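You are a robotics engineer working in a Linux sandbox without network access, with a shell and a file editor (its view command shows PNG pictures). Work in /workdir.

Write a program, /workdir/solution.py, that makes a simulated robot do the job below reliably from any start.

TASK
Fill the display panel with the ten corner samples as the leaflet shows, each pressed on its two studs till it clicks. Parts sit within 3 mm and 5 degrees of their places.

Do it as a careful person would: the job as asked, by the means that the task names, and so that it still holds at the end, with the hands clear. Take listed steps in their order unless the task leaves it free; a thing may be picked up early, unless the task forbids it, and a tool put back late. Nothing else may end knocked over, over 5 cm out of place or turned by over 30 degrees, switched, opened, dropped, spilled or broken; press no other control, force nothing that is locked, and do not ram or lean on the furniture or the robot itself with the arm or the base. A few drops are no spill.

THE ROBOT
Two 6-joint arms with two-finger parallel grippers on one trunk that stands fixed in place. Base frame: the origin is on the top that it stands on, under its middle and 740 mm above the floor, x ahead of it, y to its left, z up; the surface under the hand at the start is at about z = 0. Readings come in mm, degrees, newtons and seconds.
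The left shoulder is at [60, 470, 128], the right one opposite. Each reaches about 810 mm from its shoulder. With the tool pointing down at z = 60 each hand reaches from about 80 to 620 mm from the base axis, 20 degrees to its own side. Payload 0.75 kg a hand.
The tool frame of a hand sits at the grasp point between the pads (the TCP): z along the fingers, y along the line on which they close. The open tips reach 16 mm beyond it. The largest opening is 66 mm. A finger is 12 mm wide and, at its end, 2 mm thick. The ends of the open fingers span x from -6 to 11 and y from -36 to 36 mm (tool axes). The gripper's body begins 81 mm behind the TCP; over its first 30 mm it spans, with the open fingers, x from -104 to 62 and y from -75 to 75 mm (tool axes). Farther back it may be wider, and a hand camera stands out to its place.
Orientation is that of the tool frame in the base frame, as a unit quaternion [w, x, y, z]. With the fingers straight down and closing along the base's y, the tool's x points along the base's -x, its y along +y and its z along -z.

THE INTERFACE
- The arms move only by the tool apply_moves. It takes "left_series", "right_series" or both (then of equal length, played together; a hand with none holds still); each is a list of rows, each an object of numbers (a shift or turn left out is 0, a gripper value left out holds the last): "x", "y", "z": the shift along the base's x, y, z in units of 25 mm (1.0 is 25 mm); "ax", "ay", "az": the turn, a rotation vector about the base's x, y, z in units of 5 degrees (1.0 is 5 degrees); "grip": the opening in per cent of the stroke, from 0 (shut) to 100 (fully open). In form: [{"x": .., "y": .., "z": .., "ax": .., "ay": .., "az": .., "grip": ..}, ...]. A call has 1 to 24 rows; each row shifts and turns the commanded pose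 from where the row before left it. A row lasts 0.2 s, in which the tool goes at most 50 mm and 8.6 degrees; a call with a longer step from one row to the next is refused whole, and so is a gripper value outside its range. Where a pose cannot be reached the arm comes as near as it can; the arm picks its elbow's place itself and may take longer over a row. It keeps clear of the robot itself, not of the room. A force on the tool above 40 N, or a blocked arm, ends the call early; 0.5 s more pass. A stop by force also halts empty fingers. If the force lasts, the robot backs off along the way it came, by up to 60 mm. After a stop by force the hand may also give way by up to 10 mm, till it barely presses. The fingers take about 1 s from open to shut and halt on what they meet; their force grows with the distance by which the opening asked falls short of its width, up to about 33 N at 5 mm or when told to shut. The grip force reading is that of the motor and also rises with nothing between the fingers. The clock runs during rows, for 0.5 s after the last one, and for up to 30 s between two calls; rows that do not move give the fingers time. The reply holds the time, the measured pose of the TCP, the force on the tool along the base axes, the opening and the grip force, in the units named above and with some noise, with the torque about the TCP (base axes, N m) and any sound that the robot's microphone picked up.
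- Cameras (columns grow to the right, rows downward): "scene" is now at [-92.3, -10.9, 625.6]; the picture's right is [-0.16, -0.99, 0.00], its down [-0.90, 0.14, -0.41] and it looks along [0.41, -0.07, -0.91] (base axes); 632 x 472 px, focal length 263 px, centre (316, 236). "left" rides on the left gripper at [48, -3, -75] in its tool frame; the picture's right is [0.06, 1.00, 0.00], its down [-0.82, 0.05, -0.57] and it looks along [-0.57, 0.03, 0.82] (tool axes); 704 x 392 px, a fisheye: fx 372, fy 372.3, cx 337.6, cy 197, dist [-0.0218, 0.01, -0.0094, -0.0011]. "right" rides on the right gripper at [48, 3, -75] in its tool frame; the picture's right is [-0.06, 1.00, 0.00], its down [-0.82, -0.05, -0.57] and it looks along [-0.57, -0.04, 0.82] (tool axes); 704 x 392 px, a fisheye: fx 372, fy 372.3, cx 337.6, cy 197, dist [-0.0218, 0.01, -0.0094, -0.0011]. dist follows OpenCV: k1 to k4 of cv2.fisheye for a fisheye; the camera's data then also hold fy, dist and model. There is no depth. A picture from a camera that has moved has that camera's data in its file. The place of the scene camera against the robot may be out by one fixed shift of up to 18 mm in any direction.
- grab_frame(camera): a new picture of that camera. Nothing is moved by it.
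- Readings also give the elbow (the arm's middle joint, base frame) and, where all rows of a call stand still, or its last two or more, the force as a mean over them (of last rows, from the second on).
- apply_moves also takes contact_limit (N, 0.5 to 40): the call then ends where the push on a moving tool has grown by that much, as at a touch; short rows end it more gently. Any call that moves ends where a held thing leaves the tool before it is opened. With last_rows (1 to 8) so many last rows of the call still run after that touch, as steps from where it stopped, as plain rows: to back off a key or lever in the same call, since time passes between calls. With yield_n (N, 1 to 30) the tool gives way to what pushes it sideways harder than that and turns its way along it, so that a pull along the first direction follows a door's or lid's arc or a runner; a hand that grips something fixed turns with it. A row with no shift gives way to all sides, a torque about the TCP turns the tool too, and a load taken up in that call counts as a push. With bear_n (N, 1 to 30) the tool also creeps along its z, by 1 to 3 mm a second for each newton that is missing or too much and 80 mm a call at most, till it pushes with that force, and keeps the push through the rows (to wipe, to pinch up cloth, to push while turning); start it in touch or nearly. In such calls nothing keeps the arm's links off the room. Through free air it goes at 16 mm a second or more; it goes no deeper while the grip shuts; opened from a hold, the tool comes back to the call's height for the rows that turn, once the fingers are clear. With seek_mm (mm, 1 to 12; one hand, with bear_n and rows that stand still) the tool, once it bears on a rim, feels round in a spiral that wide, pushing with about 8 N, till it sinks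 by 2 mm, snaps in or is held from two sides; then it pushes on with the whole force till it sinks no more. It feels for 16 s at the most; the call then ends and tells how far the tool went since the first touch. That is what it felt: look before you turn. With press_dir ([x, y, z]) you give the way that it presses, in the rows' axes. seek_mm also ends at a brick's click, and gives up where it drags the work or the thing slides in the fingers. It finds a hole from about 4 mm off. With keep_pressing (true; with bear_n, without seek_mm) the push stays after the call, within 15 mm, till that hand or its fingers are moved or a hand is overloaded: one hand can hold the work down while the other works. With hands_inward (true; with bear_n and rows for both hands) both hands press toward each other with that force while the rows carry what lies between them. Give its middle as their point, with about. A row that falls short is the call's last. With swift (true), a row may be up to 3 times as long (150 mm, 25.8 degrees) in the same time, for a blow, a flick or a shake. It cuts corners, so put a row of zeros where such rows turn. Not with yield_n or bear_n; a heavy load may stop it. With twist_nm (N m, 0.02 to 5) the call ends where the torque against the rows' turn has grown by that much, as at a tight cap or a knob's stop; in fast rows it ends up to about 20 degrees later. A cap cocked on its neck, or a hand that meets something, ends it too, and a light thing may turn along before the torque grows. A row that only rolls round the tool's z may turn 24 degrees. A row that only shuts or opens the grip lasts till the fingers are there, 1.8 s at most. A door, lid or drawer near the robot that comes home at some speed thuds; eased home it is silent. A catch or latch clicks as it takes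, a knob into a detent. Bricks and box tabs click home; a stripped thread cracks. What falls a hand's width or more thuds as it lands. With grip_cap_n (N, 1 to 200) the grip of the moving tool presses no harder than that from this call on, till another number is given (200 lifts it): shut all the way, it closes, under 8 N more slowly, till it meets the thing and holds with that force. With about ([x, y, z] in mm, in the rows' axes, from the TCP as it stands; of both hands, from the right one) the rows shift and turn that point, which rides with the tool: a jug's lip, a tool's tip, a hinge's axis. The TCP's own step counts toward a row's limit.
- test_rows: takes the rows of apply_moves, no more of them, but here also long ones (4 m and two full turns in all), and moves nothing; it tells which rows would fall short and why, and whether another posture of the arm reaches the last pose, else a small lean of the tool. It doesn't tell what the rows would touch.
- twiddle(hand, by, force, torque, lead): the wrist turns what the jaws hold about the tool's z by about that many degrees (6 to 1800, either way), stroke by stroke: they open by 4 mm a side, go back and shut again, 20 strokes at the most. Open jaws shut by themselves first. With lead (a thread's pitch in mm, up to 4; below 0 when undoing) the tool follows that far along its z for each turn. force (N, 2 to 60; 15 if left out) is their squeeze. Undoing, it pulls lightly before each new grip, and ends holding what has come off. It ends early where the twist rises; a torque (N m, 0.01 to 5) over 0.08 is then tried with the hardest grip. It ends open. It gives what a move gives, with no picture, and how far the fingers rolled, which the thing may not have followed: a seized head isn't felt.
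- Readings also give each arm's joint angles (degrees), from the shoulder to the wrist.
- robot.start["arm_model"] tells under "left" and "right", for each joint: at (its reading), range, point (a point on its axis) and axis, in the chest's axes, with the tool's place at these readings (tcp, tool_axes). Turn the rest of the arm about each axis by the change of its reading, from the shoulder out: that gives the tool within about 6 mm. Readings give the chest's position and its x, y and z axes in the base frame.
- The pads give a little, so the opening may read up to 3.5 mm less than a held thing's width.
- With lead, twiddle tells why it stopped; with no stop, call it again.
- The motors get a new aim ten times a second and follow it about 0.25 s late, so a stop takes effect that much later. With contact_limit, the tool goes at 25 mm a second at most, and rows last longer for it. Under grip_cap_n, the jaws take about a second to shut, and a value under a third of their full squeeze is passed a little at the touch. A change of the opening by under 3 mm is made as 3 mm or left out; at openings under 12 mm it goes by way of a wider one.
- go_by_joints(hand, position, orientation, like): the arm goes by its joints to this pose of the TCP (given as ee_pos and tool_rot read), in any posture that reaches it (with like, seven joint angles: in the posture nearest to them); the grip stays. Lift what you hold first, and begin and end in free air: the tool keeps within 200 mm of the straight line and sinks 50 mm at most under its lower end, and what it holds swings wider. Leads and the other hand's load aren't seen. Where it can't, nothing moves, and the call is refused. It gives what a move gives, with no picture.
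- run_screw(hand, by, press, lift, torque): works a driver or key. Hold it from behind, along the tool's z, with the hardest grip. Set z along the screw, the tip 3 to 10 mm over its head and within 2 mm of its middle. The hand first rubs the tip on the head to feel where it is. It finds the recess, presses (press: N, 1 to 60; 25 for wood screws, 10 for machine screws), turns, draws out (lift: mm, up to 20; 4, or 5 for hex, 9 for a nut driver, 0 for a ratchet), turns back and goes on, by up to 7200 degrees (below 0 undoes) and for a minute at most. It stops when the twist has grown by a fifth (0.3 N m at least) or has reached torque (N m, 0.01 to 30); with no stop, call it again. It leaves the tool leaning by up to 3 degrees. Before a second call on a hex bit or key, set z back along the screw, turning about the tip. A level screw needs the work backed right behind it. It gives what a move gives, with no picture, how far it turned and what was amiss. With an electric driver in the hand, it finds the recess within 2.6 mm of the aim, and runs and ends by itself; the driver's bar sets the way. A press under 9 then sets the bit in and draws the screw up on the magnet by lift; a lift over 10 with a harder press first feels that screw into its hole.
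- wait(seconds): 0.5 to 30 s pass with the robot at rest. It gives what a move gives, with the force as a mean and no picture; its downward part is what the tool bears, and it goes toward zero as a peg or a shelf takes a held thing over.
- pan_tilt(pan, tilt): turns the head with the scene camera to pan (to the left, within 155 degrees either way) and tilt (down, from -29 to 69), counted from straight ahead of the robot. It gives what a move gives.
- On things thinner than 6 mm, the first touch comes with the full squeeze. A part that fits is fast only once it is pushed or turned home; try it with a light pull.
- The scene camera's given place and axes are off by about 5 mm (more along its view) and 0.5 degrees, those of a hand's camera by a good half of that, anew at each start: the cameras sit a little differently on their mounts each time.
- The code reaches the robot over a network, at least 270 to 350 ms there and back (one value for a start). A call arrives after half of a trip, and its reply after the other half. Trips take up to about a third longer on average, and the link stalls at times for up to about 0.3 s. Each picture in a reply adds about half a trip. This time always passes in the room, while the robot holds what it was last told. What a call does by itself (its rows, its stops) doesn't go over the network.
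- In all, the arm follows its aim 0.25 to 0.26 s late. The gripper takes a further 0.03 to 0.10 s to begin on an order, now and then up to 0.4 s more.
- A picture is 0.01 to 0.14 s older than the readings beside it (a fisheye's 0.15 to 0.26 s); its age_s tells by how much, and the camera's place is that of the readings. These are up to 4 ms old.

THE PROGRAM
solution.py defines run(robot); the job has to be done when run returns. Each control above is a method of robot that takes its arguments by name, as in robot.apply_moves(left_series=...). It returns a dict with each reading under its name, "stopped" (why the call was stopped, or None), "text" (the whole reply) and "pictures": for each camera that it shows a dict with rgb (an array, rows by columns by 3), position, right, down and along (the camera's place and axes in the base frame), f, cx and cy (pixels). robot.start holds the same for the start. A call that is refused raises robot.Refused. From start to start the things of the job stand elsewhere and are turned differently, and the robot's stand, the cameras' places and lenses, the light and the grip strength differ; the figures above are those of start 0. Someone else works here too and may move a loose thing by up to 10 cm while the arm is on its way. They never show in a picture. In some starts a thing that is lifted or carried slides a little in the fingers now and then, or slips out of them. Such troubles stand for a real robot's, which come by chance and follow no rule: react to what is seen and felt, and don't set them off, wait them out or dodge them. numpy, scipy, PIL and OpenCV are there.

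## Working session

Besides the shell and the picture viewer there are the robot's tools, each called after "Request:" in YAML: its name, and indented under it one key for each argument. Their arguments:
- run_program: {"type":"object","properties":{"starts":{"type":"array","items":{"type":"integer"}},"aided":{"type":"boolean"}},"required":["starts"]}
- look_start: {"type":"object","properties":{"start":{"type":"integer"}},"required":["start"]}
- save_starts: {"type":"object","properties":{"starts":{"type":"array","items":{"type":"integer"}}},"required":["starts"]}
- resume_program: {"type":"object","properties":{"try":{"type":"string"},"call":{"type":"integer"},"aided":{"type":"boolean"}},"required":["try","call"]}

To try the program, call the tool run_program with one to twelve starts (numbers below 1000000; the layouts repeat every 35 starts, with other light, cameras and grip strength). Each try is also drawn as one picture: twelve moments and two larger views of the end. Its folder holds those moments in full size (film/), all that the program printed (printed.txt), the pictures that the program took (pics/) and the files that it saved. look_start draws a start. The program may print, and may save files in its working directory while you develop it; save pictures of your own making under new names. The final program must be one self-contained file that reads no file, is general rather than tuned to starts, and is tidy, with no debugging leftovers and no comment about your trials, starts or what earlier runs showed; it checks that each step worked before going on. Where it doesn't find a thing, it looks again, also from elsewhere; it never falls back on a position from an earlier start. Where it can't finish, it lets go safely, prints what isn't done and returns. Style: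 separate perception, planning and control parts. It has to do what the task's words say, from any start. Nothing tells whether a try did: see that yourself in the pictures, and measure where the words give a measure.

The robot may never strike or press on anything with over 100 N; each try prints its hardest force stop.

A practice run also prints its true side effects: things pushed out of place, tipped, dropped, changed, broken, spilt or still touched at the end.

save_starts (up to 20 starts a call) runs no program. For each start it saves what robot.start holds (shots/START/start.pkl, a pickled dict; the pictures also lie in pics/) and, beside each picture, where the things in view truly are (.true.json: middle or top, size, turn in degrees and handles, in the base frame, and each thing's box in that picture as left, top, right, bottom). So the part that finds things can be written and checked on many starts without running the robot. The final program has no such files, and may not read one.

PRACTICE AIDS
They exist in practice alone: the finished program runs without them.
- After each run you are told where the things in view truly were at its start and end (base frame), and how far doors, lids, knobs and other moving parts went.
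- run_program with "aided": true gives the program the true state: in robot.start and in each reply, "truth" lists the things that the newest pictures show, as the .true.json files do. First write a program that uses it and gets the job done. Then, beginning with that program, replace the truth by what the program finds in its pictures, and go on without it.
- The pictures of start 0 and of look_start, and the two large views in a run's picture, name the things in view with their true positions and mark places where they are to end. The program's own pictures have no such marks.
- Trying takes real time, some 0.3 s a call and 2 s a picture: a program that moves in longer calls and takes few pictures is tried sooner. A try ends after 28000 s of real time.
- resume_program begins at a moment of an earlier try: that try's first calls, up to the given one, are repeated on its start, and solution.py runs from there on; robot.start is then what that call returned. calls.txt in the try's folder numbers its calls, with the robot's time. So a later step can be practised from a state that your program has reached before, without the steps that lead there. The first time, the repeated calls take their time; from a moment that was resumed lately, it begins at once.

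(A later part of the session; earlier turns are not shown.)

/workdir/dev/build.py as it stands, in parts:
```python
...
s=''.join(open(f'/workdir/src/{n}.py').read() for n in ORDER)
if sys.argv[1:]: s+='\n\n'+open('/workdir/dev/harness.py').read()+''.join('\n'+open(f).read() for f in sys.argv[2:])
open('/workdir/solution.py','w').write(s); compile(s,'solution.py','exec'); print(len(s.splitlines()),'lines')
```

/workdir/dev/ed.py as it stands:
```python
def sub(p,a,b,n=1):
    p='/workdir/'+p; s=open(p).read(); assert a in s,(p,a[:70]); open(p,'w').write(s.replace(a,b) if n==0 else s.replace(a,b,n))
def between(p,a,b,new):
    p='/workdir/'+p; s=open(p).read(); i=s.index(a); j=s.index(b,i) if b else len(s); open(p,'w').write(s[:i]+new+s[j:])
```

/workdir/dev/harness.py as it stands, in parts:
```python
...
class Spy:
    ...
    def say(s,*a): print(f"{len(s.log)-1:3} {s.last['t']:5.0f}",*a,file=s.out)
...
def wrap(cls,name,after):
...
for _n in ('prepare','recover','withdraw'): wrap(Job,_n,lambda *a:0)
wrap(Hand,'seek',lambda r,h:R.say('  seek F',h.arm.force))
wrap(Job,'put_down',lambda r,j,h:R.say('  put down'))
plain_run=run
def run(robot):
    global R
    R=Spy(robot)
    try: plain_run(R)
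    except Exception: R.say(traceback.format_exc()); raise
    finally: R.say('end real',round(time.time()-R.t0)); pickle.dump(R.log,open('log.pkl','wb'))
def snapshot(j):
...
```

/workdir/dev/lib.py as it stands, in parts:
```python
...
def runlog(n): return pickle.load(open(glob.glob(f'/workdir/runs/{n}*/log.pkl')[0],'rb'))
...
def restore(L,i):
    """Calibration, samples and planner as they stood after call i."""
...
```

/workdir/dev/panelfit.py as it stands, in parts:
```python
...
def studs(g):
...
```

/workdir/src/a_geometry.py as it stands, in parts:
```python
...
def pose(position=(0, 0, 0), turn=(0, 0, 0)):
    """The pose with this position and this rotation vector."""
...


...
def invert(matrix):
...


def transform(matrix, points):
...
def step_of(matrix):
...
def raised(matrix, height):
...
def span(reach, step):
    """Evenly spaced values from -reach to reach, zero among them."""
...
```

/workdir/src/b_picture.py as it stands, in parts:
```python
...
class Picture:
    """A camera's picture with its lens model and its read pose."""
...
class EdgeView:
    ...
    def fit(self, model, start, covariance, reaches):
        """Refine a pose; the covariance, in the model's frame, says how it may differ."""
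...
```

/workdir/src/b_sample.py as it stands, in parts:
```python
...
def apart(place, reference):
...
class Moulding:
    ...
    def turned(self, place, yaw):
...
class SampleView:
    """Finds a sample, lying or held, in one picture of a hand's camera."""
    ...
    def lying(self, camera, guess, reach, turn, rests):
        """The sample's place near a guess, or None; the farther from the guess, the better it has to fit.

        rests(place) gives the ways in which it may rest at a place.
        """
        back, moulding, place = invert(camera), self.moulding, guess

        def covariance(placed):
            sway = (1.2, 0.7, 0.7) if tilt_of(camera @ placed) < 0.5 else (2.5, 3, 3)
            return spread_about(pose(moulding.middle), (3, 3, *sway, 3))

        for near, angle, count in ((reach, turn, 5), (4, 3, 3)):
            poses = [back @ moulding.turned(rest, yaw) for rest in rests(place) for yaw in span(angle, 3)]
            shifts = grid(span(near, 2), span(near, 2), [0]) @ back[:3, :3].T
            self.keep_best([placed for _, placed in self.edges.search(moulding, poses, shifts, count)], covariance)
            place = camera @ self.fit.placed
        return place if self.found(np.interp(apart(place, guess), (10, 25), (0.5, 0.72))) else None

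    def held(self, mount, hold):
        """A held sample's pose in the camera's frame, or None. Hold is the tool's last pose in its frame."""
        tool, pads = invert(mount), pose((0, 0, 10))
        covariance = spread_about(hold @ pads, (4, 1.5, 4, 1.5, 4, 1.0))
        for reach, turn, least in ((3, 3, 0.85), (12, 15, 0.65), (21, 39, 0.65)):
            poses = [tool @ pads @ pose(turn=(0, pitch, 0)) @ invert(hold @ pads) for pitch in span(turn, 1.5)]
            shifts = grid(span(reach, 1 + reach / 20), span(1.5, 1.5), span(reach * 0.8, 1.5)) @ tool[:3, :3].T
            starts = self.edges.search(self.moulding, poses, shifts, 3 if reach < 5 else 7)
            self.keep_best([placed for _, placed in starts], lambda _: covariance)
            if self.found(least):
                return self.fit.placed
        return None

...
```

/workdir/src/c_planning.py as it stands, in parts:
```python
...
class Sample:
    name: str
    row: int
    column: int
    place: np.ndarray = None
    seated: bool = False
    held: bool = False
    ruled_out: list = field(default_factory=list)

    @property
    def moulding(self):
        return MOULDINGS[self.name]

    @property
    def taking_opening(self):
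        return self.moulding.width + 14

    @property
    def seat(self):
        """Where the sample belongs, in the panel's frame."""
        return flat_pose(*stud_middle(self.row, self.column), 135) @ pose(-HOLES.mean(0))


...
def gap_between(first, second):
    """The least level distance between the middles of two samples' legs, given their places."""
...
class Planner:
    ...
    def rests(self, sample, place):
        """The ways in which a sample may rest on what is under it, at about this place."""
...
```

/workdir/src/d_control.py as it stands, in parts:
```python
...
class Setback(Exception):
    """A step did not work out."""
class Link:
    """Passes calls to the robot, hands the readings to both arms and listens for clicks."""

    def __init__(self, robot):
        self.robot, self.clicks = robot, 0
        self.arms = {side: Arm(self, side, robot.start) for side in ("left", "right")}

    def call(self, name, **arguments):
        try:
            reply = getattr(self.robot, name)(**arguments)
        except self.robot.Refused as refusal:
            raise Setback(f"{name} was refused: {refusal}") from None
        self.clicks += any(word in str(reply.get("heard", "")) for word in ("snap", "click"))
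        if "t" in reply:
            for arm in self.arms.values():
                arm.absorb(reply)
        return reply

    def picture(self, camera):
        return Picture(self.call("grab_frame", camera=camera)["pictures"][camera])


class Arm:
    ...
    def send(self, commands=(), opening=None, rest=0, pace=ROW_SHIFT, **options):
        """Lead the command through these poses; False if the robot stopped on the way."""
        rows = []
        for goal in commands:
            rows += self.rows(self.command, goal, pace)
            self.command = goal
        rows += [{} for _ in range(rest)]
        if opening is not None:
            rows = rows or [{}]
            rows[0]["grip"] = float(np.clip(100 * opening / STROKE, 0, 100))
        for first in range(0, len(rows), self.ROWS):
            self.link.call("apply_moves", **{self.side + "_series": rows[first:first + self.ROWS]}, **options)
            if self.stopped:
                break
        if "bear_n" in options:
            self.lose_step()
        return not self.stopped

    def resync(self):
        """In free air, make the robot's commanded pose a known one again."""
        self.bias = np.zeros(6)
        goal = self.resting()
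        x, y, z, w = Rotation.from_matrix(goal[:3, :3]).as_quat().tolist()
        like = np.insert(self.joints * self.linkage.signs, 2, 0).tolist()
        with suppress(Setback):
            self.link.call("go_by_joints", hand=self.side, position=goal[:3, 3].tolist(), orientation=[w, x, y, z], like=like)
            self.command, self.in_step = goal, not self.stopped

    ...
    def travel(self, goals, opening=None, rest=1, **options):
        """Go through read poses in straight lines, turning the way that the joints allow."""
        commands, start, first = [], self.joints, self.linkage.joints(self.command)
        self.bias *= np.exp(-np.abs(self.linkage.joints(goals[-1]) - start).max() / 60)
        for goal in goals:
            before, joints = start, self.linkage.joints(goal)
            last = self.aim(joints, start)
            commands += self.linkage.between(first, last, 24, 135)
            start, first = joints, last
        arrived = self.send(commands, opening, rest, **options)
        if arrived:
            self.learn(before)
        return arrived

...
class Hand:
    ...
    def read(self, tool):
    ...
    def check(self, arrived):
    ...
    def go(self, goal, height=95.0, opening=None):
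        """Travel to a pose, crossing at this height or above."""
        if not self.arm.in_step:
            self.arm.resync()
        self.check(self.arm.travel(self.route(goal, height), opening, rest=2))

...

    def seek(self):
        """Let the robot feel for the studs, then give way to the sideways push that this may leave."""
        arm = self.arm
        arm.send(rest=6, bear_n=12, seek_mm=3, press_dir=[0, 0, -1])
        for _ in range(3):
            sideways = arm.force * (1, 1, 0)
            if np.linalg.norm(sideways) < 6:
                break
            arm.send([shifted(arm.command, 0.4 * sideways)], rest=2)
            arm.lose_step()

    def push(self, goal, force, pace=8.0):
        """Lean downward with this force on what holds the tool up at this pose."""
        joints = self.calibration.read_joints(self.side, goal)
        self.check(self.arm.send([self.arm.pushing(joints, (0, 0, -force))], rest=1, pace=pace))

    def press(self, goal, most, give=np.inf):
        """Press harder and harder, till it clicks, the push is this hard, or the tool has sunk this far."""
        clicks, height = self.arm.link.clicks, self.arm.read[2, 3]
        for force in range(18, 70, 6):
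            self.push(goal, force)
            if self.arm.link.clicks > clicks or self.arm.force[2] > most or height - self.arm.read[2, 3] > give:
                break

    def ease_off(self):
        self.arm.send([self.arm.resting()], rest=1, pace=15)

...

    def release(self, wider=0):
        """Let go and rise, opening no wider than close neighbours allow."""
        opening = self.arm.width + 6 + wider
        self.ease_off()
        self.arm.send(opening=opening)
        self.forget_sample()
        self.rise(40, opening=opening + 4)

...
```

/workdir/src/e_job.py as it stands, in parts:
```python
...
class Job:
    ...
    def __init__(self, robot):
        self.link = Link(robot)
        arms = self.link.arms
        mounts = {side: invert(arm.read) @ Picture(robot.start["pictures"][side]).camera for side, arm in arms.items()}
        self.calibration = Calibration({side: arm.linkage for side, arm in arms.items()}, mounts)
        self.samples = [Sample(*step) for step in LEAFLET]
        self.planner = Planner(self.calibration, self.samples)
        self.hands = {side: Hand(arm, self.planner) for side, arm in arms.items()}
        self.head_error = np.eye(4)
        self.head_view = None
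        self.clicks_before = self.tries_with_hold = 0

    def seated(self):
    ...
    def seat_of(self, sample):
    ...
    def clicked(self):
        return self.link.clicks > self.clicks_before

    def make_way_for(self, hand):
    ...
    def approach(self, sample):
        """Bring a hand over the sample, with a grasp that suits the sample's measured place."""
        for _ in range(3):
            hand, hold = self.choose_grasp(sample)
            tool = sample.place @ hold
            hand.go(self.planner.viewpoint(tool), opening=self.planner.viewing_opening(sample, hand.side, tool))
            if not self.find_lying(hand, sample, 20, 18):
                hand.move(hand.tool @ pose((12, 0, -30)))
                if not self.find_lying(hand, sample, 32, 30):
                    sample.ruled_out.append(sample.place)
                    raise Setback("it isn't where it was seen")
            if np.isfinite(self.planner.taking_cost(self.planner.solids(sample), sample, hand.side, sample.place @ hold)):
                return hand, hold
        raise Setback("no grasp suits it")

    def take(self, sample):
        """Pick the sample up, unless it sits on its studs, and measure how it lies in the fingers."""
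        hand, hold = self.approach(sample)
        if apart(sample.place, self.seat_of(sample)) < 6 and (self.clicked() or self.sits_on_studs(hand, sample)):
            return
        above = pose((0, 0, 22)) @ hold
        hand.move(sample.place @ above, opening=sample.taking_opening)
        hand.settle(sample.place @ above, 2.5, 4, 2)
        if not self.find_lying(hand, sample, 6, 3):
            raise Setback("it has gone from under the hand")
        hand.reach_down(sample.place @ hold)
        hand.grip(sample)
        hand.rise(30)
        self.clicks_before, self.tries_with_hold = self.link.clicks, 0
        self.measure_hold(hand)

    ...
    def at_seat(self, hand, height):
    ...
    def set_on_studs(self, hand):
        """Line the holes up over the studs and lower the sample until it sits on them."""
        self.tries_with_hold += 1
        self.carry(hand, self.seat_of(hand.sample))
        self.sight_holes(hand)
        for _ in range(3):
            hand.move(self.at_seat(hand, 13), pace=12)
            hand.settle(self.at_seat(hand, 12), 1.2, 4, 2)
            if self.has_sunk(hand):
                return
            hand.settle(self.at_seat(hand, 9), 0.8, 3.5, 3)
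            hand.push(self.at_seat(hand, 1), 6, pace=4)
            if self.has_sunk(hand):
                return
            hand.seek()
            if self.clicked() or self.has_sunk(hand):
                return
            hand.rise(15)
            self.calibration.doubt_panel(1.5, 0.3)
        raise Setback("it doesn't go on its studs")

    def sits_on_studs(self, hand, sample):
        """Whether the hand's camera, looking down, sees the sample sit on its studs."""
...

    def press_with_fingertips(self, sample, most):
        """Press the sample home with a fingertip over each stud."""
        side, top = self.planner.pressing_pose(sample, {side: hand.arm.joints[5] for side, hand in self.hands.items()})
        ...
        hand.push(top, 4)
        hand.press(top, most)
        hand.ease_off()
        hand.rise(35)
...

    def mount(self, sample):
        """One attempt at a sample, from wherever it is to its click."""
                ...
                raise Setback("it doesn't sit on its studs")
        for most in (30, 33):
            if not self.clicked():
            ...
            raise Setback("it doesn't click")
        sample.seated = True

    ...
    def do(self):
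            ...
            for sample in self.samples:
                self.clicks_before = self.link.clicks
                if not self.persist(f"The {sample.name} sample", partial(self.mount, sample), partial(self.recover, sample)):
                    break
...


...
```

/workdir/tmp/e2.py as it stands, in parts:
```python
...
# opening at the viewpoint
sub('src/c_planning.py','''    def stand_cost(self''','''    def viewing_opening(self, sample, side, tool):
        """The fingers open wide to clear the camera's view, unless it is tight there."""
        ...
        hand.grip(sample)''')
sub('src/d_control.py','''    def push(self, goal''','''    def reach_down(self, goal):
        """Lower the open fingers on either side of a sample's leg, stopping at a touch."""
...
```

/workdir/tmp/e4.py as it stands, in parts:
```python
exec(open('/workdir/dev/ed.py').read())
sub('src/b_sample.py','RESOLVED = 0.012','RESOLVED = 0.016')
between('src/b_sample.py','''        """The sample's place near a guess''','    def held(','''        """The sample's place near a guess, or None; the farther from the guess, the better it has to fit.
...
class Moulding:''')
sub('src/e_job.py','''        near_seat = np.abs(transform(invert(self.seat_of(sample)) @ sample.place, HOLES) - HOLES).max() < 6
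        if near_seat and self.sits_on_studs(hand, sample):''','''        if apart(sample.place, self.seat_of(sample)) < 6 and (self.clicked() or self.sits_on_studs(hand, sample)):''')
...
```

```bash
cd /workdir && cat > tmp/e5.py <<'E'
exec(open('/workdir/dev/ed.py').read())
D='src/d_control.py'; J='src/e_job.py'
sub(D,'''    """Passes calls to the robot, hands the readings to both arms and listens for clicks."""

    def __init__(self, robot):
        self.robot, self.clicks = robot, 0
''','''    """Passes calls to the robot, hands the readings to both arms and listens.

    A sample snaps as it clicks home, and pops if it comes loose again.
    """

    def __init__(self, robot):
        self.robot, self.snaps, self.pops = robot, 0, 0
''')
sub(D,'''        self.clicks += any(word in str(reply.get("heard", "")) for word in ("snap", "click"))
''','''        heard = str(reply.get("heard", ""))
        self.snaps += heard.count("snap")
        self.pops += heard.count("pop")
''')
sub(D,'''        rows = []
        for goal in commands:''','''        self.resync()
        rows = []
        for goal in commands:''')
sub(D,'''        """In free air, make the robot's commanded pose a known one again."""
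''','''        """Where the robot's commanded pose isn't known, set it to one that keeps the arm where it is."""
        if self.in_step:
            return
''')
sub(D,'''        commands, start, first = [], self.joints''','''        self.resync()
        commands, start, first = [], self.joints''')
sub(D,'''        if not self.arm.in_step:
            self.arm.resync()
        self.check(self.arm.travel(self.route''','''        self.check(self.arm.travel(self.route''')
between(D,'    def seek(self):','    def push(self','''    def seek(self):
        """Let the robot feel for the studs."""
        self.arm.send(rest=6, bear_n=12, seek_mm=3, press_dir=[0, 0, -1])
        self.arm.resync()

''')
between(D,'    def press(self','    def ease_off','''    def lower_onto(self, goal):
        """Come down gently till the tool bears on what holds it up at about this pose."""
        for force in (6, 12, 18):
            self.push(goal, force, pace=4)
            if self.arm.force[2] > 5:
                break

    def press(self, goal, most, give=np.inf):
        """Press harder and harder, till it clicks, the push is this hard, or the tool has sunk this far."""
        snaps, height = self.arm.link.snaps, self.arm.read[2, 3]
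        for force in range(18, 70, 6):
            self.push(goal, force)
            if self.arm.link.snaps > snaps or self.arm.force[2] > most or height - self.arm.read[2, 3] > give:
                break

''')
between(D,'''        for _ in range(3):
            if arm.in_step:''','    def release','''        for _ in range(3):
            arm.travel([raised(arm.read, top - arm.read[2, 3])], opening, pace=20)
            if arm.read[2, 3] > top - 10:
                break

''')
sub(J,'''            hand.push(self.at_seat(hand, 1), 6, pace=4)
''','''            hand.lower_onto(self.at_seat(hand, 1))
''')
sub(J,'''        self.clicks_before = self.tries_with_hold = 0
''','''        self.snaps_before = self.pops_before = self.tries_with_hold = 0
''')
sub(J,'''        return self.link.clicks > self.clicks_before
''','''        """Whether one more sample is home than when listening began."""
        return self.link.snaps - self.snaps_before > self.link.pops - self.pops_before

    def listen_anew(self):
        self.snaps_before, self.pops_before = self.link.snaps, self.link.pops
''')
sub(J,'''        if apart(sample.place, self.seat_of(sample)) < 6 and (self.clicked() or self.sits_on_studs(hand, sample)):
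            return
''','''        at_seat = apart(sample.place, self.seat_of(sample)) < 6
        if at_seat and not sample.stubborn and (self.clicked() or self.sits_on_studs(hand, sample)):
            return
''')
sub(J,'''        self.clicks_before, self.tries_with_hold = self.link.clicks, 0
''','''        if at_seat:
            self.listen_anew()
        sample.stubborn, self.tries_with_hold = False, 0
''')
between(J,'''        for most in (30, 33):''','''        sample.seated = True''','''        self.press_home(sample)
''')
sub(J,'''    def mount(self, sample):''','''    def press_home(self, sample):
        """Press a sample that sits on its studs till it has clicked; after a pop, its neighbours too."""
        neighbours = [other for other in self.samples if other.seated and self.link.pops > self.pops_before]
        neighbours.sort(key=lambda other: gap_between(other.seat, sample.seat))
        for loose in (sample, *neighbours[:3], sample):
            if not self.clicked():
                self.press_with_fingertips(loose)
        if not self.clicked():
            sample.stubborn = True
            raise Setback("it doesn't click")

    def mount(self, sample):''')
sub(J,'def press_with_fingertips(self, sample, most):','def press_with_fingertips(self, sample):')
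sub(J,'hand.press(top, most)','hand.press(top, 30)')
sub(J,'''                self.clicks_before = self.link.clicks
''','''                self.listen_anew()
''')
sub('src/c_planning.py','''    held: bool = False
''','''    held: bool = False
    stubborn: bool = False
''')
S='src/b_sample.py'
sub(S,'((3, 3, 0.85), (12, 15, 0.65), (21, 39, 0.65))','((3, 3, 0.85), (12, 15, 0.8), (21, 39, 0.62))')
sub(S,'''        for near, angle, count in ((reach, turn, 5), (4, 3, 3)):
            poses = [back @ moulding.turned(rest, yaw) for rest in rests(place) for yaw in span(angle, 3)]
''','''        def as_high(rest):
            return raised(rest, np.clip(transform(place - rest, moulding.middle)[2], -4, 4))

        for near, angle, count in ((reach, turn, 5), (4, 3, 3)):
            poses = [back @ moulding.turned(as_high(rest), yaw) for rest in rests(place) for yaw in span(angle, 3)]
''')
s=open('/workdir/dev/harness.py').read()
s=s.replace("wrap(Hand,'seek',lambda r,h:R.say('  seek F',h.arm.force))\n","wrap(Hand,'seek',lambda r,h:R.say('  seek F',h.arm.force,h.arm.in_step))\n")
s=s.replace("    finally: R.say('end real'","    finally: R.say('snaps',R.job.link.snaps,'pops',R.job.link.pops); R.say('end real'")
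open('/workdir/dev/harness.py','w').write(s)
E
python tmp/e5.py && grep -n "clicks" src/* dev/harness.py; python dev/build.py dev; cat > tmp/t_ly.py <<'E'
exec(open('/workdir/dev/lib.py').read())
np.set_printoptions(precision=1,suppress=True,linewidth=220)
cache={}
for a in sys.argv[1:]:
    run,i=a.split(':'); i=int(i)
    if run not in cache: cache={run:runlog(run)}
    L=cache[run]; n,k,r=L[i]; side=list(r['pictures'])[0]; c,S,P=restore(L,i); s=S[k['name']]
    p=Picture(r['pictures'][side]); p.clear=k['clear'].astype(np.float32); v=SampleView(p,s.moulding); t=time.time(); m=s.moulding
    if k['kind']=='lying':
        q=v.lying(k['camera'],k['guess'],6,3,lambda g:P.rests(s,g)); print(a,q is not None,round(v.fit.support,2),step_of(pose(-m.middle)@invert(k['guess'])@k['camera']@v.fit.placed@pose(m.middle)),round(time.time()-t,1))
    else:
        q=v.held(k['mount'],k['hold']); print(a,q is not None,round(v.fit.support,2),step_of(k['mount']@v.fit.placed@k['hold']),round(time.time()-t,1))
E
OMP_NUM_THREADS=1 python tmp/t_ly.py 024_start17:83 024_start17:254 024_start21:92 024_start24:99 024_start23:57 024_start13:89 024_start20:43 024_start14:200
```

```text
src/d_control.py:14:    A sample snaps as it clicks home, and pops if it comes loose again.
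src/d_control.py:251:        """Press harder and harder, till it clicks, the push is this hard, or the tool has sunk this far."""
1968 lines
024_start17:83 True 0.87 [-0.3  0.1  0.3 -0.2  0.1 -0.1] 0.1
024_start17:254 True 0.96 [-0.3  0.5  0.2 -0.5  0.4 -0.1] 0.1
024_start21:92 True 0.93 [-0.5  0.3  0.5 -0.4  0.6 -0.1] 0.1
024_start24:99 True 0.92 [-0.1  0.   0.2 -0.4  0.2 -0.1] 0.1
024_start23:57 True 0.96 [-3.3  0.7  8.5 -2.4 23.1  0.3] 1.0
024_start13:89 True 0.72 [-0.8  0.   6.5 -0.9 -8.4  0. ] 0.8
024_start20:43 True 0.68 [ 0.7 -0.1 -0.8  0.5 -1.5 -0.3] 1.4
024_start14:200 True 0.99 [  3.9  -0.1   1.6  -3.8 -16.9   0.4] 0.9
```

```bash
cd /workdir; ls; wc -l src/*.py solution.py; ls tries 2>/dev/null | tail -5; cat dev/build.py; cat tmp/an.sh
```

```text
dev
keep
pics
runs
shots
solution.py
src
start0
tmp
   168 src/a_geometry.py
   251 src/b_panel.py
   236 src/b_picture.py
   200 src/b_sample.py
    81 src/b_survey.py
   306 src/c_planning.py
   299 src/d_control.py
   353 src/e_job.py
  1968 solution.py
  3862 total
"""python dev/build.py [dev]: join the parts into solution.py (with 'dev': plus the logging harness)."""
import sys
ORDER=['a_geometry','b_picture','b_sample','b_panel','b_survey','c_planning','d_control','e_job']
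s=''.join(open(f'/workdir/src/{n}.py').read() for n in ORDER)
if sys.argv[1:]: s+='\n\n'+open('/workdir/dev/harness.py').read()+''.join('\n'+open(f).read() for f in sys.argv[2:])
open('/workdir/solution.py','w').write(s); compile(s,'solution.py','exec'); print(len(s.splitlines()),'lines')
#!/bin/bash
# anomalies of runs
for d in "$@"; do echo "--- $d"; grep -v -E "holes|  panel (left|right) \(.*0\.[789]|took gap|apply_moves  snap|in grip True|lying [a-z]+ True (0\.[89]|1\.)|== |  done |it sank and|survey \[\]|held True 0\.[89]|test_rows|seek F|end real|lying [a-z]+ True 0\.7" /workdir/runs/$d/trace.txt | cut -c1-${W:-170} | head -${N:-14}; done
```

```bash
cd /workdir; cat src/d_control.py
```

```text
# ======================================================================
# Control
# ======================================================================

class Setback(Exception):
    """A step did not work out."""


class Link:
    """Passes calls to the robot, hands the readings to both arms and listens.

    A sample snaps as it clicks home, and pops if it comes loose again.
    """

    def __init__(self, robot):
        self.robot, self.snaps, self.pops = robot, 0, 0
        self.arms = {side: Arm(self, side, robot.start) for side in ("left", "right")}

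    def call(self, name, **arguments):
        try:
            reply = getattr(self.robot, name)(**arguments)
        except self.robot.Refused as refusal:
            raise Setback(f"{name} was refused: {refusal}") from None
        heard = str(reply.get("heard", ""))
        self.snaps += heard.count("snap")
        self.pops += heard.count("pop")
        if "t" in reply:
            for arm in self.arms.values():
                arm.absorb(reply)
        return reply

    def picture(self, camera):
        return Picture(self.call("grab_frame", camera=camera)["pictures"][camera])


class Arm:
    """Moves one arm in read poses, making up for the sag and friction of its joints."""

    ROW_SHIFT, ROW_TURN, ROWS = 45.0, 8.2, 24
    FRICTION = np.array([0.15, 0.55, 0.30, 0.25, 0.22, 0.25])
    NEAR = np.array([0.04, 0.08, 0.08, 0.10, 0.10, 0.15])
    SAG = np.array([0.0, -0.8, -1.2, 0.0, 0.0, 0.0])
    GIVE = np.array([0.13, 0.13, 0.13, 0.5, 0.5, 0.5])

    def __init__(self, link, side, start):
        self.link, self.side = link, side
        self.linkage = Linkage(start["arm_model"][side], np.array(start["chest position"]))
        self.bias = np.zeros(6)
        self.absorb(start)
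        self.lose_step()

    def absorb(self, reply):
        """Keep this arm's readings from a reply."""
        w, x, y, z = reply[self.side + "_tool_rot"]
        self.read = frame(Rotation.from_quat([x, y, z, w]).as_matrix(), reply[self.side + "_ee_pos"])
        self.joints = self.linkage.joints(self.read)
        self.force = np.array(reply.get(self.side + "_mean force", reply[self.side + "_contact_force"]))
        self.width = reply[self.side + "_width"]
        self.stopped = reply["stopped"]
        if not self.stopped and self.side + " hand out of reach" in reply["text"]:
            self.stopped = "the pose is out of reach"
        if self.stopped:
            self.lose_step()

    def lose_step(self):
        """The robot's commanded pose is no longer known exactly."""
        self.command, self.in_step = self.resting(), False

    def resting(self):
        """The command that just holds the arm where it is."""
        return self.linkage.tool(self.joints + self.sag(self.joints))

    def sag(self, joints):
        return self.SAG * self.linkage.loads(joints) + self.bias

    @staticmethod
    def row(start, goal, count):
        """One of so many equal rows from start to goal."""
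        values = np.r_[(goal - start)[:3, 3] / 25, step_of(goal @ invert(start))[3:] / 5] / count
        return dict(zip(("x", "y", "z", "ax", "ay", "az"), values.tolist()))

    def rows(self, start, goal, pace):
        shift, turn = np.linalg.norm((goal - start)[:3, 3]), np.linalg.norm(step_of(goal @ invert(start))[3:])
        count = int(max(1, np.ceil(shift / pace), np.ceil(turn / self.ROW_TURN)))
        return [self.row(start, goal, count) for _ in range(count)]

    def send(self, commands=(), opening=None, rest=0, pace=ROW_SHIFT, **options):
        """Lead the command through these poses; False if the robot stopped on the way."""
        self.resync()
        rows = []
        for goal in commands:
            rows += self.rows(self.command, goal, pace)
            self.command = goal
        rows += [{} for _ in range(rest)]
        if opening is not None:
            rows = rows or [{}]
            rows[0]["grip"] = float(np.clip(100 * opening / STROKE, 0, 100))
        for first in range(0, len(rows), self.ROWS):
            self.link.call("apply_moves", **{self.side + "_series": rows[first:first + self.ROWS]}, **options)
            if self.stopped:
                break
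        if "bear_n" in options:
            self.lose_step()
        return not self.stopped

    def resync(self):
        """Where the robot's commanded pose isn't known, set it to one that keeps the arm where it is."""
        if self.in_step:
            return
        self.bias = np.zeros(6)
        goal = self.resting()
        x, y, z, w = Rotation.from_matrix(goal[:3, :3]).as_quat().tolist()
        like = np.insert(self.joints * self.linkage.signs, 2, 0).tolist()
        with suppress(Setback):
            self.link.call("go_by_joints", hand=self.side, position=goal[:3, 3].tolist(), orientation=[w, x, y, z], like=like)
            self.command, self.in_step = goal, not self.stopped

    def aim(self, joints, start):
        """The command that brings the joints from start to these angles."""
        way = np.clip((joints - start) / self.NEAR / 3, -1, 1)
        return joints + self.sag(joints) + self.FRICTION * way

    def learn(self, before):
        """After a free move, see how far the joints rest from their commands."""
        lag = self.linkage.joints(self.command) - self.joints - self.sag(self.joints)
        moved = self.joints - before
        friction = np.where(np.abs(moved) > 3 * self.NEAR, self.FRICTION * np.sign(moved),
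                            np.clip(lag, -self.FRICTION, self.FRICTION))
        self.bias = np.clip(self.bias + 0.6 * (lag - friction), -1.2, 1.2)

    def travel(self, goals, opening=None, rest=1, **options):
        """Go through read poses in straight lines, turning the way that the joints allow."""
        self.resync()
        commands, start, first = [], self.joints, self.linkage.joints(self.command)
        self.bias *= np.exp(-np.abs(self.linkage.joints(goals[-1]) - start).max() / 60)
        for goal in goals:
            before, joints = start, self.linkage.joints(goal)
            last = self.aim(joints, start)
            commands += self.linkage.between(first, last, 24, 135)
            start, first = joints, last
        arrived = self.send(commands, opening, rest, **options)
        if arrived:
            self.learn(before)
        return arrived

    def settle(self, goal, across, up, tries, **options):
        """Correct until the read pose is this near to the goal."""
        for _ in range(tries):
            shift = (goal - self.read)[:3, 3]
            turn = np.linalg.norm(step_of(goal @ invert(self.read))[3:])
            if np.hypot(*shift[:2]) < across and abs(shift[2]) < up and turn < 0.8:
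                break
            if not self.travel([goal], **options):
                return False
        return True

    def reaches(self, goals):
        """Whether the robot can follow these read poses, without moving it."""
        rows, last = [], self.command
        for goal in goals:
            joints = self.linkage.joints(goal)
            for between in self.linkage.between(self.linkage.joints(last), joints + self.sag(joints), 45, 300):
                rows, last = rows + [self.row(last, between, 1)], between
        try:
            return "fall short" not in self.link.call("test_rows", **{self.side + "_series": rows})["text"]
        except Setback:
            return True

    def pushing(self, joints, force):
        """The command with which the arm, held at these angles, exerts this force."""
        torques = self.linkage.torques(joints, force)
        return self.linkage.tool(joints + self.sag(joints) + self.GIVE * torques
                                 + self.FRICTION * np.clip(torques, -1, 1))


class Hand:
    """An arm and its camera, moved in true poses. A move that is stopped raises a Setback."""

    TOUCH = 16

    def __init__(self, arm, planner):
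        self.arm, self.side, self.planner, self.calibration = arm, arm.side, planner, planner.calibration
        self.outward = np.sign(arm.linkage.shoulder[1])
        self.sample = self.in_view = self.white = None
        self.parked = False

    @property
    def hold(self):
        """The tool's pose in the frame of the held sample, which is in_view in the camera's frame."""
        return invert(self.calibration.mount(self.side) @ self.in_view)

    @property
    def tool(self):
        return self.calibration.true_tool(self.side, self.arm.read)

    def read(self, tool):
        return self.calibration.read_tool(self.side, tool)

    def check(self, arrived):
        self.parked = False
        if not arrived:
            raise Setback(f"the {self.side} hand was stopped: {self.arm.stopped}")

    def look(self):
        picture = self.arm.link.picture(self.side)
        picture.cover_fingers(self.calibration.mount(self.side), self.arm.width + 0.8 * bool(self.sample))
        return picture

    def route(self, goal, height):
        spheres = laden_spheres(self.sample.moulding, self.hold) if self.sample else hand_spheres(STROKE)
        return [self.read(stop) for stop in self.planner.route(self.side, self.tool, goal, spheres, height)]

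    def go(self, goal, height=95.0, opening=None):
        """Travel to a pose, crossing at this height or above."""
        self.check(self.arm.travel(self.route(goal, height), opening, rest=2))

    def move(self, goal, **options):
        self.check(self.arm.travel([self.read(goal)], **options))

    def settle(self, goal, across, up, tries, **options):
        self.check(self.arm.settle(self.read(goal), across, up, tries, **options))

    def reach_down(self, goal):
        """Lower the open fingers on either side of a sample's leg, stopping at a touch."""
        self.move(goal, pace=10, contact_limit=self.TOUCH)
        if self.tool[2, 3] - goal[2, 3] < 7:
            self.settle(goal, 2.5, 2, 3, contact_limit=self.TOUCH)
        if (np.abs(step_of(invert(goal) @ self.tool)[:3]) > (7, 5.5, 5)).any():
            raise Setback("the fingers don't get down beside it")

    def seek(self):
        """Let the robot feel for the studs."""
        self.arm.send(rest=6, bear_n=12, seek_mm=3, press_dir=[0, 0, -1])
        self.arm.resync()

    def push(self, goal, force, pace=8.0):
        """Lean downward with this force on what holds the tool up at this pose."""
        joints = self.calibration.read_joints(self.side, goal)
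        self.check(self.arm.send([self.arm.pushing(joints, (0, 0, -force))], rest=1, pace=pace))

    def lower_onto(self, goal):
        """Come down gently till the tool bears on what holds it up at about this pose."""
        for force in (6, 12, 18):
            self.push(goal, force, pace=4)
            if self.arm.force[2] > 5:
                break

    def press(self, goal, most, give=np.inf):
        """Press harder and harder, till it clicks, the push is this hard, or the tool has sunk this far."""
        snaps, height = self.arm.link.snaps, self.arm.read[2, 3]
        for force in range(18, 70, 6):
            self.push(goal, force)
            if self.arm.link.snaps > snaps or self.arm.force[2] > most or height - self.arm.read[2, 3] > give:
                break

    def ease_off(self):
        self.arm.send([self.arm.resting()], rest=1, pace=15)

    def grip(self, sample):
        """Shut the fingers on a sample at its place."""
        self.check(self.arm.send(opening=0))
        if not sample.moulding.width - 3.5 < self.arm.width < sample.moulding.width + 1.5:
            raise Setback("the fingers missed it")
        self.sample, sample.held = sample, True
        self.in_view = invert(self.tool @ self.calibration.mount(self.side)) @ sample.place

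    def forget_sample(self):
        if self.sample:
            self.sample.held, self.sample = False, None

    def rise(self, height, opening=None):
        """Go straight up, out of any contact."""
        arm, top = self.arm, self.arm.read[2, 3] + height
        self.parked = False
        for _ in range(3):
            arm.travel([raised(arm.read, top - arm.read[2, 3])], opening, pace=20)
            if arm.read[2, 3] > top - 10:
                break

    def release(self, wider=0):
        """Let go and rise, opening no wider than close neighbours allow."""
        opening = self.arm.width + 6 + wider
        self.ease_off()
        self.arm.send(opening=opening)
        self.forget_sample()
        self.rise(40, opening=opening + 4)

    def park(self):
        """Get out of the way of the other arm and of the head's camera; a held sample stays low."""
        if self.parked:
            return
        if self.sample:
            height = self.planner.carry_height() + self.hold[2, 3]
            self.go(frame(self.tool[:3, :3], transform(self.planner.board, (0, 280 * self.outward, height))), height)
        else:
            self.go(shifted(DOWN, (300, 400 * self.outward, 230)), opening=STROKE)
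        self.parked = True
```

```bash
cd /workdir; cat src/e_job.py
```

```text
# ======================================================================
# The job
# ======================================================================

class Job:
    """Takes the samples in the leaflet's order and presses each on its studs."""

    ATTEMPTS = 10
    HEAD_VIEWS = [(0, 58), (-25, 52), (25, 52), (0, 68)]
    PANEL_VIEWS = [((-65, 25, 145), 0, 0), ((45, 70, 75), -135, 0), ((-95, 50, 65), -45, -15)]

    def __init__(self, robot):
        self.link = Link(robot)
        arms = self.link.arms
        mounts = {side: invert(arm.read) @ Picture(robot.start["pictures"][side]).camera for side, arm in arms.items()}
        self.calibration = Calibration({side: arm.linkage for side, arm in arms.items()}, mounts)
        self.samples = [Sample(*step) for step in LEAFLET]
        self.planner = Planner(self.calibration, self.samples)
        self.hands = {side: Hand(arm, self.planner) for side, arm in arms.items()}
        self.head_error = np.eye(4)
        self.head_view = None
        self.snaps_before = self.pops_before = self.tries_with_hold = 0

    def seated(self):
        return [(sample.moulding, sample.seat) for sample in self.samples if sample.seated]

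    def seat_of(self, sample):
        return self.calibration.panel() @ sample.seat

    def holder(self):
        return next((hand for hand in self.hands.values() if hand.sample), None)

    def clicked(self):
        """Whether one more sample is home than when listening began."""
        return self.link.snaps - self.snaps_before > self.link.pops - self.pops_before

    def listen_anew(self):
        self.snaps_before, self.pops_before = self.link.snaps, self.link.pops

    def make_way_for(self, hand):
        for other in self.hands.values():
            if other is not hand:
                other.park()

    # ---- Getting to know the table ----

    def look_over_table(self, view):
        if view != self.head_view:
            self.link.call("pan_tilt", pan=view[0], tilt=view[1])
            self.head_view = view
        return Survey(self.link.picture("scene"))

    def prepare(self):
        """Find the panel and the board, and calibrate both arms and the head's camera on the panel."""
        for view in self.HEAD_VIEWS:
            survey = self.look_over_table(view)
            placed = survey.panel(survey.picture.camera)
            if placed is not None:
                break
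        else:
            raise Setback("the panel is not in sight")
        self.calibration.place_panel(survey.picture.camera @ placed, 10, 0.5)
        panel = self.calibration.panel()
        board = invert(panel) @ survey.board(panel @ invert(placed), panel)
        self.planner.board = panel @ board
        for hand in self.hands.values():
            self.calibrate(hand)
        self.planner.board = self.calibration.panel() @ board
        self.head_error = self.calibration.panel() @ invert(survey.picture.camera @ placed)

    def calibrate(self, hand):
        self.make_way_for(hand)
        seen = 0
        for (x, y, z), yaw, lean in 2 * self.PANEL_VIEWS:
            above = self.calibration.panel() @ flat_pose(x, y * hand.outward, z, yaw * hand.outward)
            hand.go(above @ pose(turn=(0, 180 - lean, 0)), opening=STROKE)
            picture = self.link.picture(hand.side)
            self.calibration.observe_fingers(hand.side, picture, hand.arm.width)
            picture.cover_fingers(self.calibration.mount(hand.side), hand.arm.width)
            fit = self.calibration.observe(hand.side, picture)
            if fit:
                seen, hand.white = seen + 1, PanelView(picture, fit.placed).face_colour()
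            if seen == len(self.PANEL_VIEWS):
                return
        raise Setback(f"the {hand.side} camera doesn't find the panel")

    def follow_panel(self, survey):
        """See in a picture of the head's camera whether the panel has been moved; whether it is in sight."""
        camera = self.head_error @ survey.picture.camera
        placed = survey.panel(camera, self.seated())
        if placed is None:
            return False
        if np.abs(step_of(invert(camera @ placed) @ self.calibration.panel())[[0, 1, 5]] / (8, 8, 2)).max() > 1:
            self.calibration.place_panel(camera @ placed, 4, 1)
        return True

    def find_panel(self):
        self.make_way_for(None)
        self.calibration.doubt_panel(3, 0.6)
        if not any(self.follow_panel(self.look_over_table(view)) for view in self.HEAD_VIEWS):
            raise Setback("the panel is not in sight")

    def survey(self, wanted):
        """With both arms aside, find the loose samples, until the wanted one is among them."""
        self.make_way_for(None)
        room = self.planner.room()
        for view in self.HEAD_VIEWS:
            survey = self.look_over_table(view)
            self.follow_panel(survey)
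            camera = self.head_error @ survey.picture.camera
            white = PanelView(survey.picture, invert(camera) @ self.calibration.panel(), self.seated()).face_colour()
            names = [sample.name for sample in self.samples if not sample.seated]
            self.planner.assign(survey.samples(camera, self.planner.board, white, names,
                                               lambda points: room.distances(points) > 5))
            if wanted.place is not None:
                return
        wanted.ruled_out.clear()
        raise Setback("it is not in sight")

    # ---- Taking a sample ----

    def choose_grasp(self, sample):
        for grasp in self.planner.grasps(sample, sample.place)[:8]:
            hand, tool = self.hands[grasp.side], sample.place @ grasp.hold
            self.make_way_for(hand)
            if hand.arm.reaches(hand.route(self.planner.viewpoint(tool), 95) + [hand.read(tool)]):
                return hand, grasp.hold
        raise Setback("no grasp reaches it")

    def find_lying(self, hand, sample, reach, turn):
        """Measure the sample's place with the hand's camera; whether it was there."""
        picture = hand.look()
        view = SampleView(picture, sample.moulding)
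        place = view.lying(self.calibration.camera(hand.side, picture), sample.place, reach, turn,
                           lambda guess: self.planner.rests(sample, guess))
        if place is None or not view.has_own_colour(hand.white):
            return False
        sample.place = place
        return True

    def approach(self, sample):
        """Bring a hand over the sample, with a grasp that suits the sample's measured place."""
        for _ in range(3):
            hand, hold = self.choose_grasp(sample)
            tool = sample.place @ hold
            hand.go(self.planner.viewpoint(tool), opening=self.planner.viewing_opening(sample, hand.side, tool))
            if not self.find_lying(hand, sample, 20, 18):
                hand.move(hand.tool @ pose((12, 0, -30)))
                if not self.find_lying(hand, sample, 32, 30):
                    sample.ruled_out.append(sample.place)
                    raise Setback("it isn't where it was seen")
            if np.isfinite(self.planner.taking_cost(self.planner.solids(sample), sample, hand.side, sample.place @ hold)):
                return hand, hold
        raise Setback("no grasp suits it")

    def take(self, sample):
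        """Pick the sample up, unless it sits on its studs, and measure how it lies in the fingers."""
        hand, hold = self.approach(sample)
        at_seat = apart(sample.place, self.seat_of(sample)) < 6
        if at_seat and not sample.stubborn and (self.clicked() or self.sits_on_studs(hand, sample)):
            return
        above = pose((0, 0, 22)) @ hold
        hand.move(sample.place @ above, opening=sample.taking_opening)
        hand.settle(sample.place @ above, 2.5, 4, 2)
        if not self.find_lying(hand, sample, 6, 3):
            raise Setback("it has gone from under the hand")
        hand.reach_down(sample.place @ hold)
        hand.grip(sample)
        hand.rise(30)
        if at_seat:
            self.listen_anew()
        sample.stubborn, self.tries_with_hold = False, 0
        self.measure_hold(hand)

    def measure_hold(self, hand):
        """Update how the sample lies in the fingers; gives the picture with the sample marked as hidden."""
        picture, moulding = hand.look(), hand.sample.moulding
        placed = SampleView(picture, moulding).held(self.calibration.mount(hand.side), hand.hold)
        if placed is None or hand.arm.width < moulding.width - 5:
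            raise Setback("it isn't seen in the fingers")
        hand.in_view = placed
        return picture.without([(moulding, placed)])

    def carry(self, hand, place):
        """Carry the sample to just above a place."""
        over = raised(place, self.planner.carry_height() - place[2, 3]) @ hand.hold
        hand.go(over, height=over[2, 3])

    def put_down(self, hand):
        """Lay the held sample on a free part of the board."""
        sample = hand.sample
        place = self.planner.spare_place(sample, hand.side, hand.hold)
        self.carry(hand, place)
        hand.move(raised(place, 8) @ hand.hold, pace=15)
        hand.push(place @ hand.hold, 4)
        hand.release(wider=4)
        sample.place = place

    # ---- Seating a sample ----

    def sight_holes(self, hand):
        """From one picture: how high the held sample's holes are over the panel."""
        def heights(panel):
            return transform(invert(panel) @ hand.in_view, HOLES)[:, 2]

        picture = self.measure_hold(hand)
        fit = self.calibration.observe(hand.side, picture, self.seated(), lambda panel: heights(panel).min() > STUD_HEIGHT + 1)
        if not fit:
            raise Setback("the panel isn't where it was")
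        return hole_offsets(hand.in_view, fit.placed @ hand.sample.seat)

    def has_sunk(self, hand):
        offsets = self.sight_holes(hand)
        return offsets[:, 2].max() < 3 and np.abs(offsets[:, :2]).max() < 2.5

    def at_seat(self, hand, height):
        return raised(self.seat_of(hand.sample), height) @ hand.hold

    def set_on_studs(self, hand):
        """Line the holes up over the studs and lower the sample until it sits on them."""
        self.tries_with_hold += 1
        self.carry(hand, self.seat_of(hand.sample))
        self.sight_holes(hand)
        for _ in range(3):
            hand.move(self.at_seat(hand, 13), pace=12)
            hand.settle(self.at_seat(hand, 12), 1.2, 4, 2)
            if self.has_sunk(hand):
                return
            hand.settle(self.at_seat(hand, 9), 0.8, 3.5, 3)
            hand.lower_onto(self.at_seat(hand, 1))
            if self.has_sunk(hand):
                return
            hand.seek()
            if self.clicked() or self.has_sunk(hand):
                return
            hand.rise(15)
            self.calibration.doubt_panel(1.5, 0.3)
        raise Setback("it doesn't go on its studs")

    def sits_on_studs(self, hand, sample):
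        """Whether the hand's camera, looking down, sees the sample sit on its studs."""
        self.calibration.doubt_panel(1, 0.2)
        picture = hand.look()
        covered = picture.without([(sample.moulding, invert(self.calibration.camera(hand.side, picture)) @ self.seat_of(sample))])
        self.calibration.observe(hand.side, covered, self.seated())
        seat = self.seat_of(sample)
        place = SampleView(picture, sample.moulding).lying(self.calibration.camera(hand.side, picture), seat, 8, 6,
                                                           lambda guess: [raised(seat, 1)])
        return place is not None and apart(place, seat) < (6 if self.clicked() else 3.8)

    def press_with_fingertips(self, sample):
        """Press the sample home with a fingertip over each stud."""
        side, top = self.planner.pressing_pose(sample, {side: hand.arm.joints[5] for side, hand in self.hands.items()})
        hand = self.hands[side]
        self.make_way_for(hand)
        hand.go(raised(top, 18), height=top[2, 3] + 25, opening=PRESS_OPENING)
        hand.settle(raised(top, 12), 1.5, 7, 3)
        hand.push(top, 4)
        hand.press(top, 30)
        hand.ease_off()
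        hand.rise(35)
        if not self.sits_on_studs(hand, sample):
            raise Setback("it has come off its studs")

    def press_home(self, sample):
        """Press a sample that sits on its studs till it has clicked; after a pop, its neighbours too."""
        neighbours = [other for other in self.samples if other.seated and self.link.pops > self.pops_before]
        neighbours.sort(key=lambda other: gap_between(other.seat, sample.seat))
        for loose in (sample, *neighbours[:3], sample):
            if not self.clicked():
                self.press_with_fingertips(loose)
        if not self.clicked():
            sample.stubborn = True
            raise Setback("it doesn't click")

    def mount(self, sample):
        """One attempt at a sample, from wherever it is to its click."""
        if not sample.held:
            if sample.place is None:
                self.survey(sample)
            self.take(sample)
        hand = self.holder()
        if hand and (self.tries_with_hold > 1 or not self.planner.can_seat(sample, hand.side, hand.hold)):
            self.put_down(hand)
            self.take(sample)
            hand = self.holder()
        if hand:
            self.set_on_studs(hand)
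            if not self.clicked():
                hand.press(hand.tool, 27, give=3)
            hand.release()
            sample.place = self.seat_of(sample)
            if not self.sits_on_studs(hand, sample):
                raise Setback("it doesn't sit on its studs")
        self.press_home(sample)
        sample.seated = True

    # ---- The whole job ----

    def get_clear(self):
        """Lift the hands out of whatever they touch, keeping a sample that is still held."""
        for hand in self.hands.values():
            if hand.sample and hand.arm.width < hand.sample.moulding.width - 5:
                hand.forget_sample()
            if not hand.sample and hand.tool[2, 3] < 70:
                hand.release()
            if hand.tool[2, 3] < 75:
                hand.ease_off()
                hand.rise(80 - hand.tool[2, 3])

    def recover(self, sample):
        """After a setback: get clear, and find out anew where things are."""
        self.get_clear()
        if sample.held:
            self.find_panel()
        else:
            sample.place = None

    def persist(self, subject, step, recovery):
        """Try a step until it works; whether it did."""
        for attempt in range(self.ATTEMPTS):
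            try:
                if attempt:
                    recovery()
                step()
                return True
            except (Setback, ValueError) as setback:
                print(f"{subject}: {setback}.")
        return False

    def withdraw(self):
        self.get_clear()
        if self.holder():
            self.put_down(self.holder())
        self.make_way_for(None)

    def do(self):
        if self.persist("Getting ready", self.prepare, self.get_clear):
            for sample in self.samples:
                self.listen_anew()
                if not self.persist(f"The {sample.name} sample", partial(self.mount, sample), partial(self.recover, sample)):
                    break
        if self.planner.board is not None:
            self.persist("Withdrawing", self.withdraw, self.get_clear)


def run(robot):
    job = Job(robot)
    job.do()
    missing = [sample.name for sample in job.samples if not sample.seated]
    print(f"Not on the panel: {', '.join(missing)}." if missing else "All ten samples have clicked onto the panel.")
```

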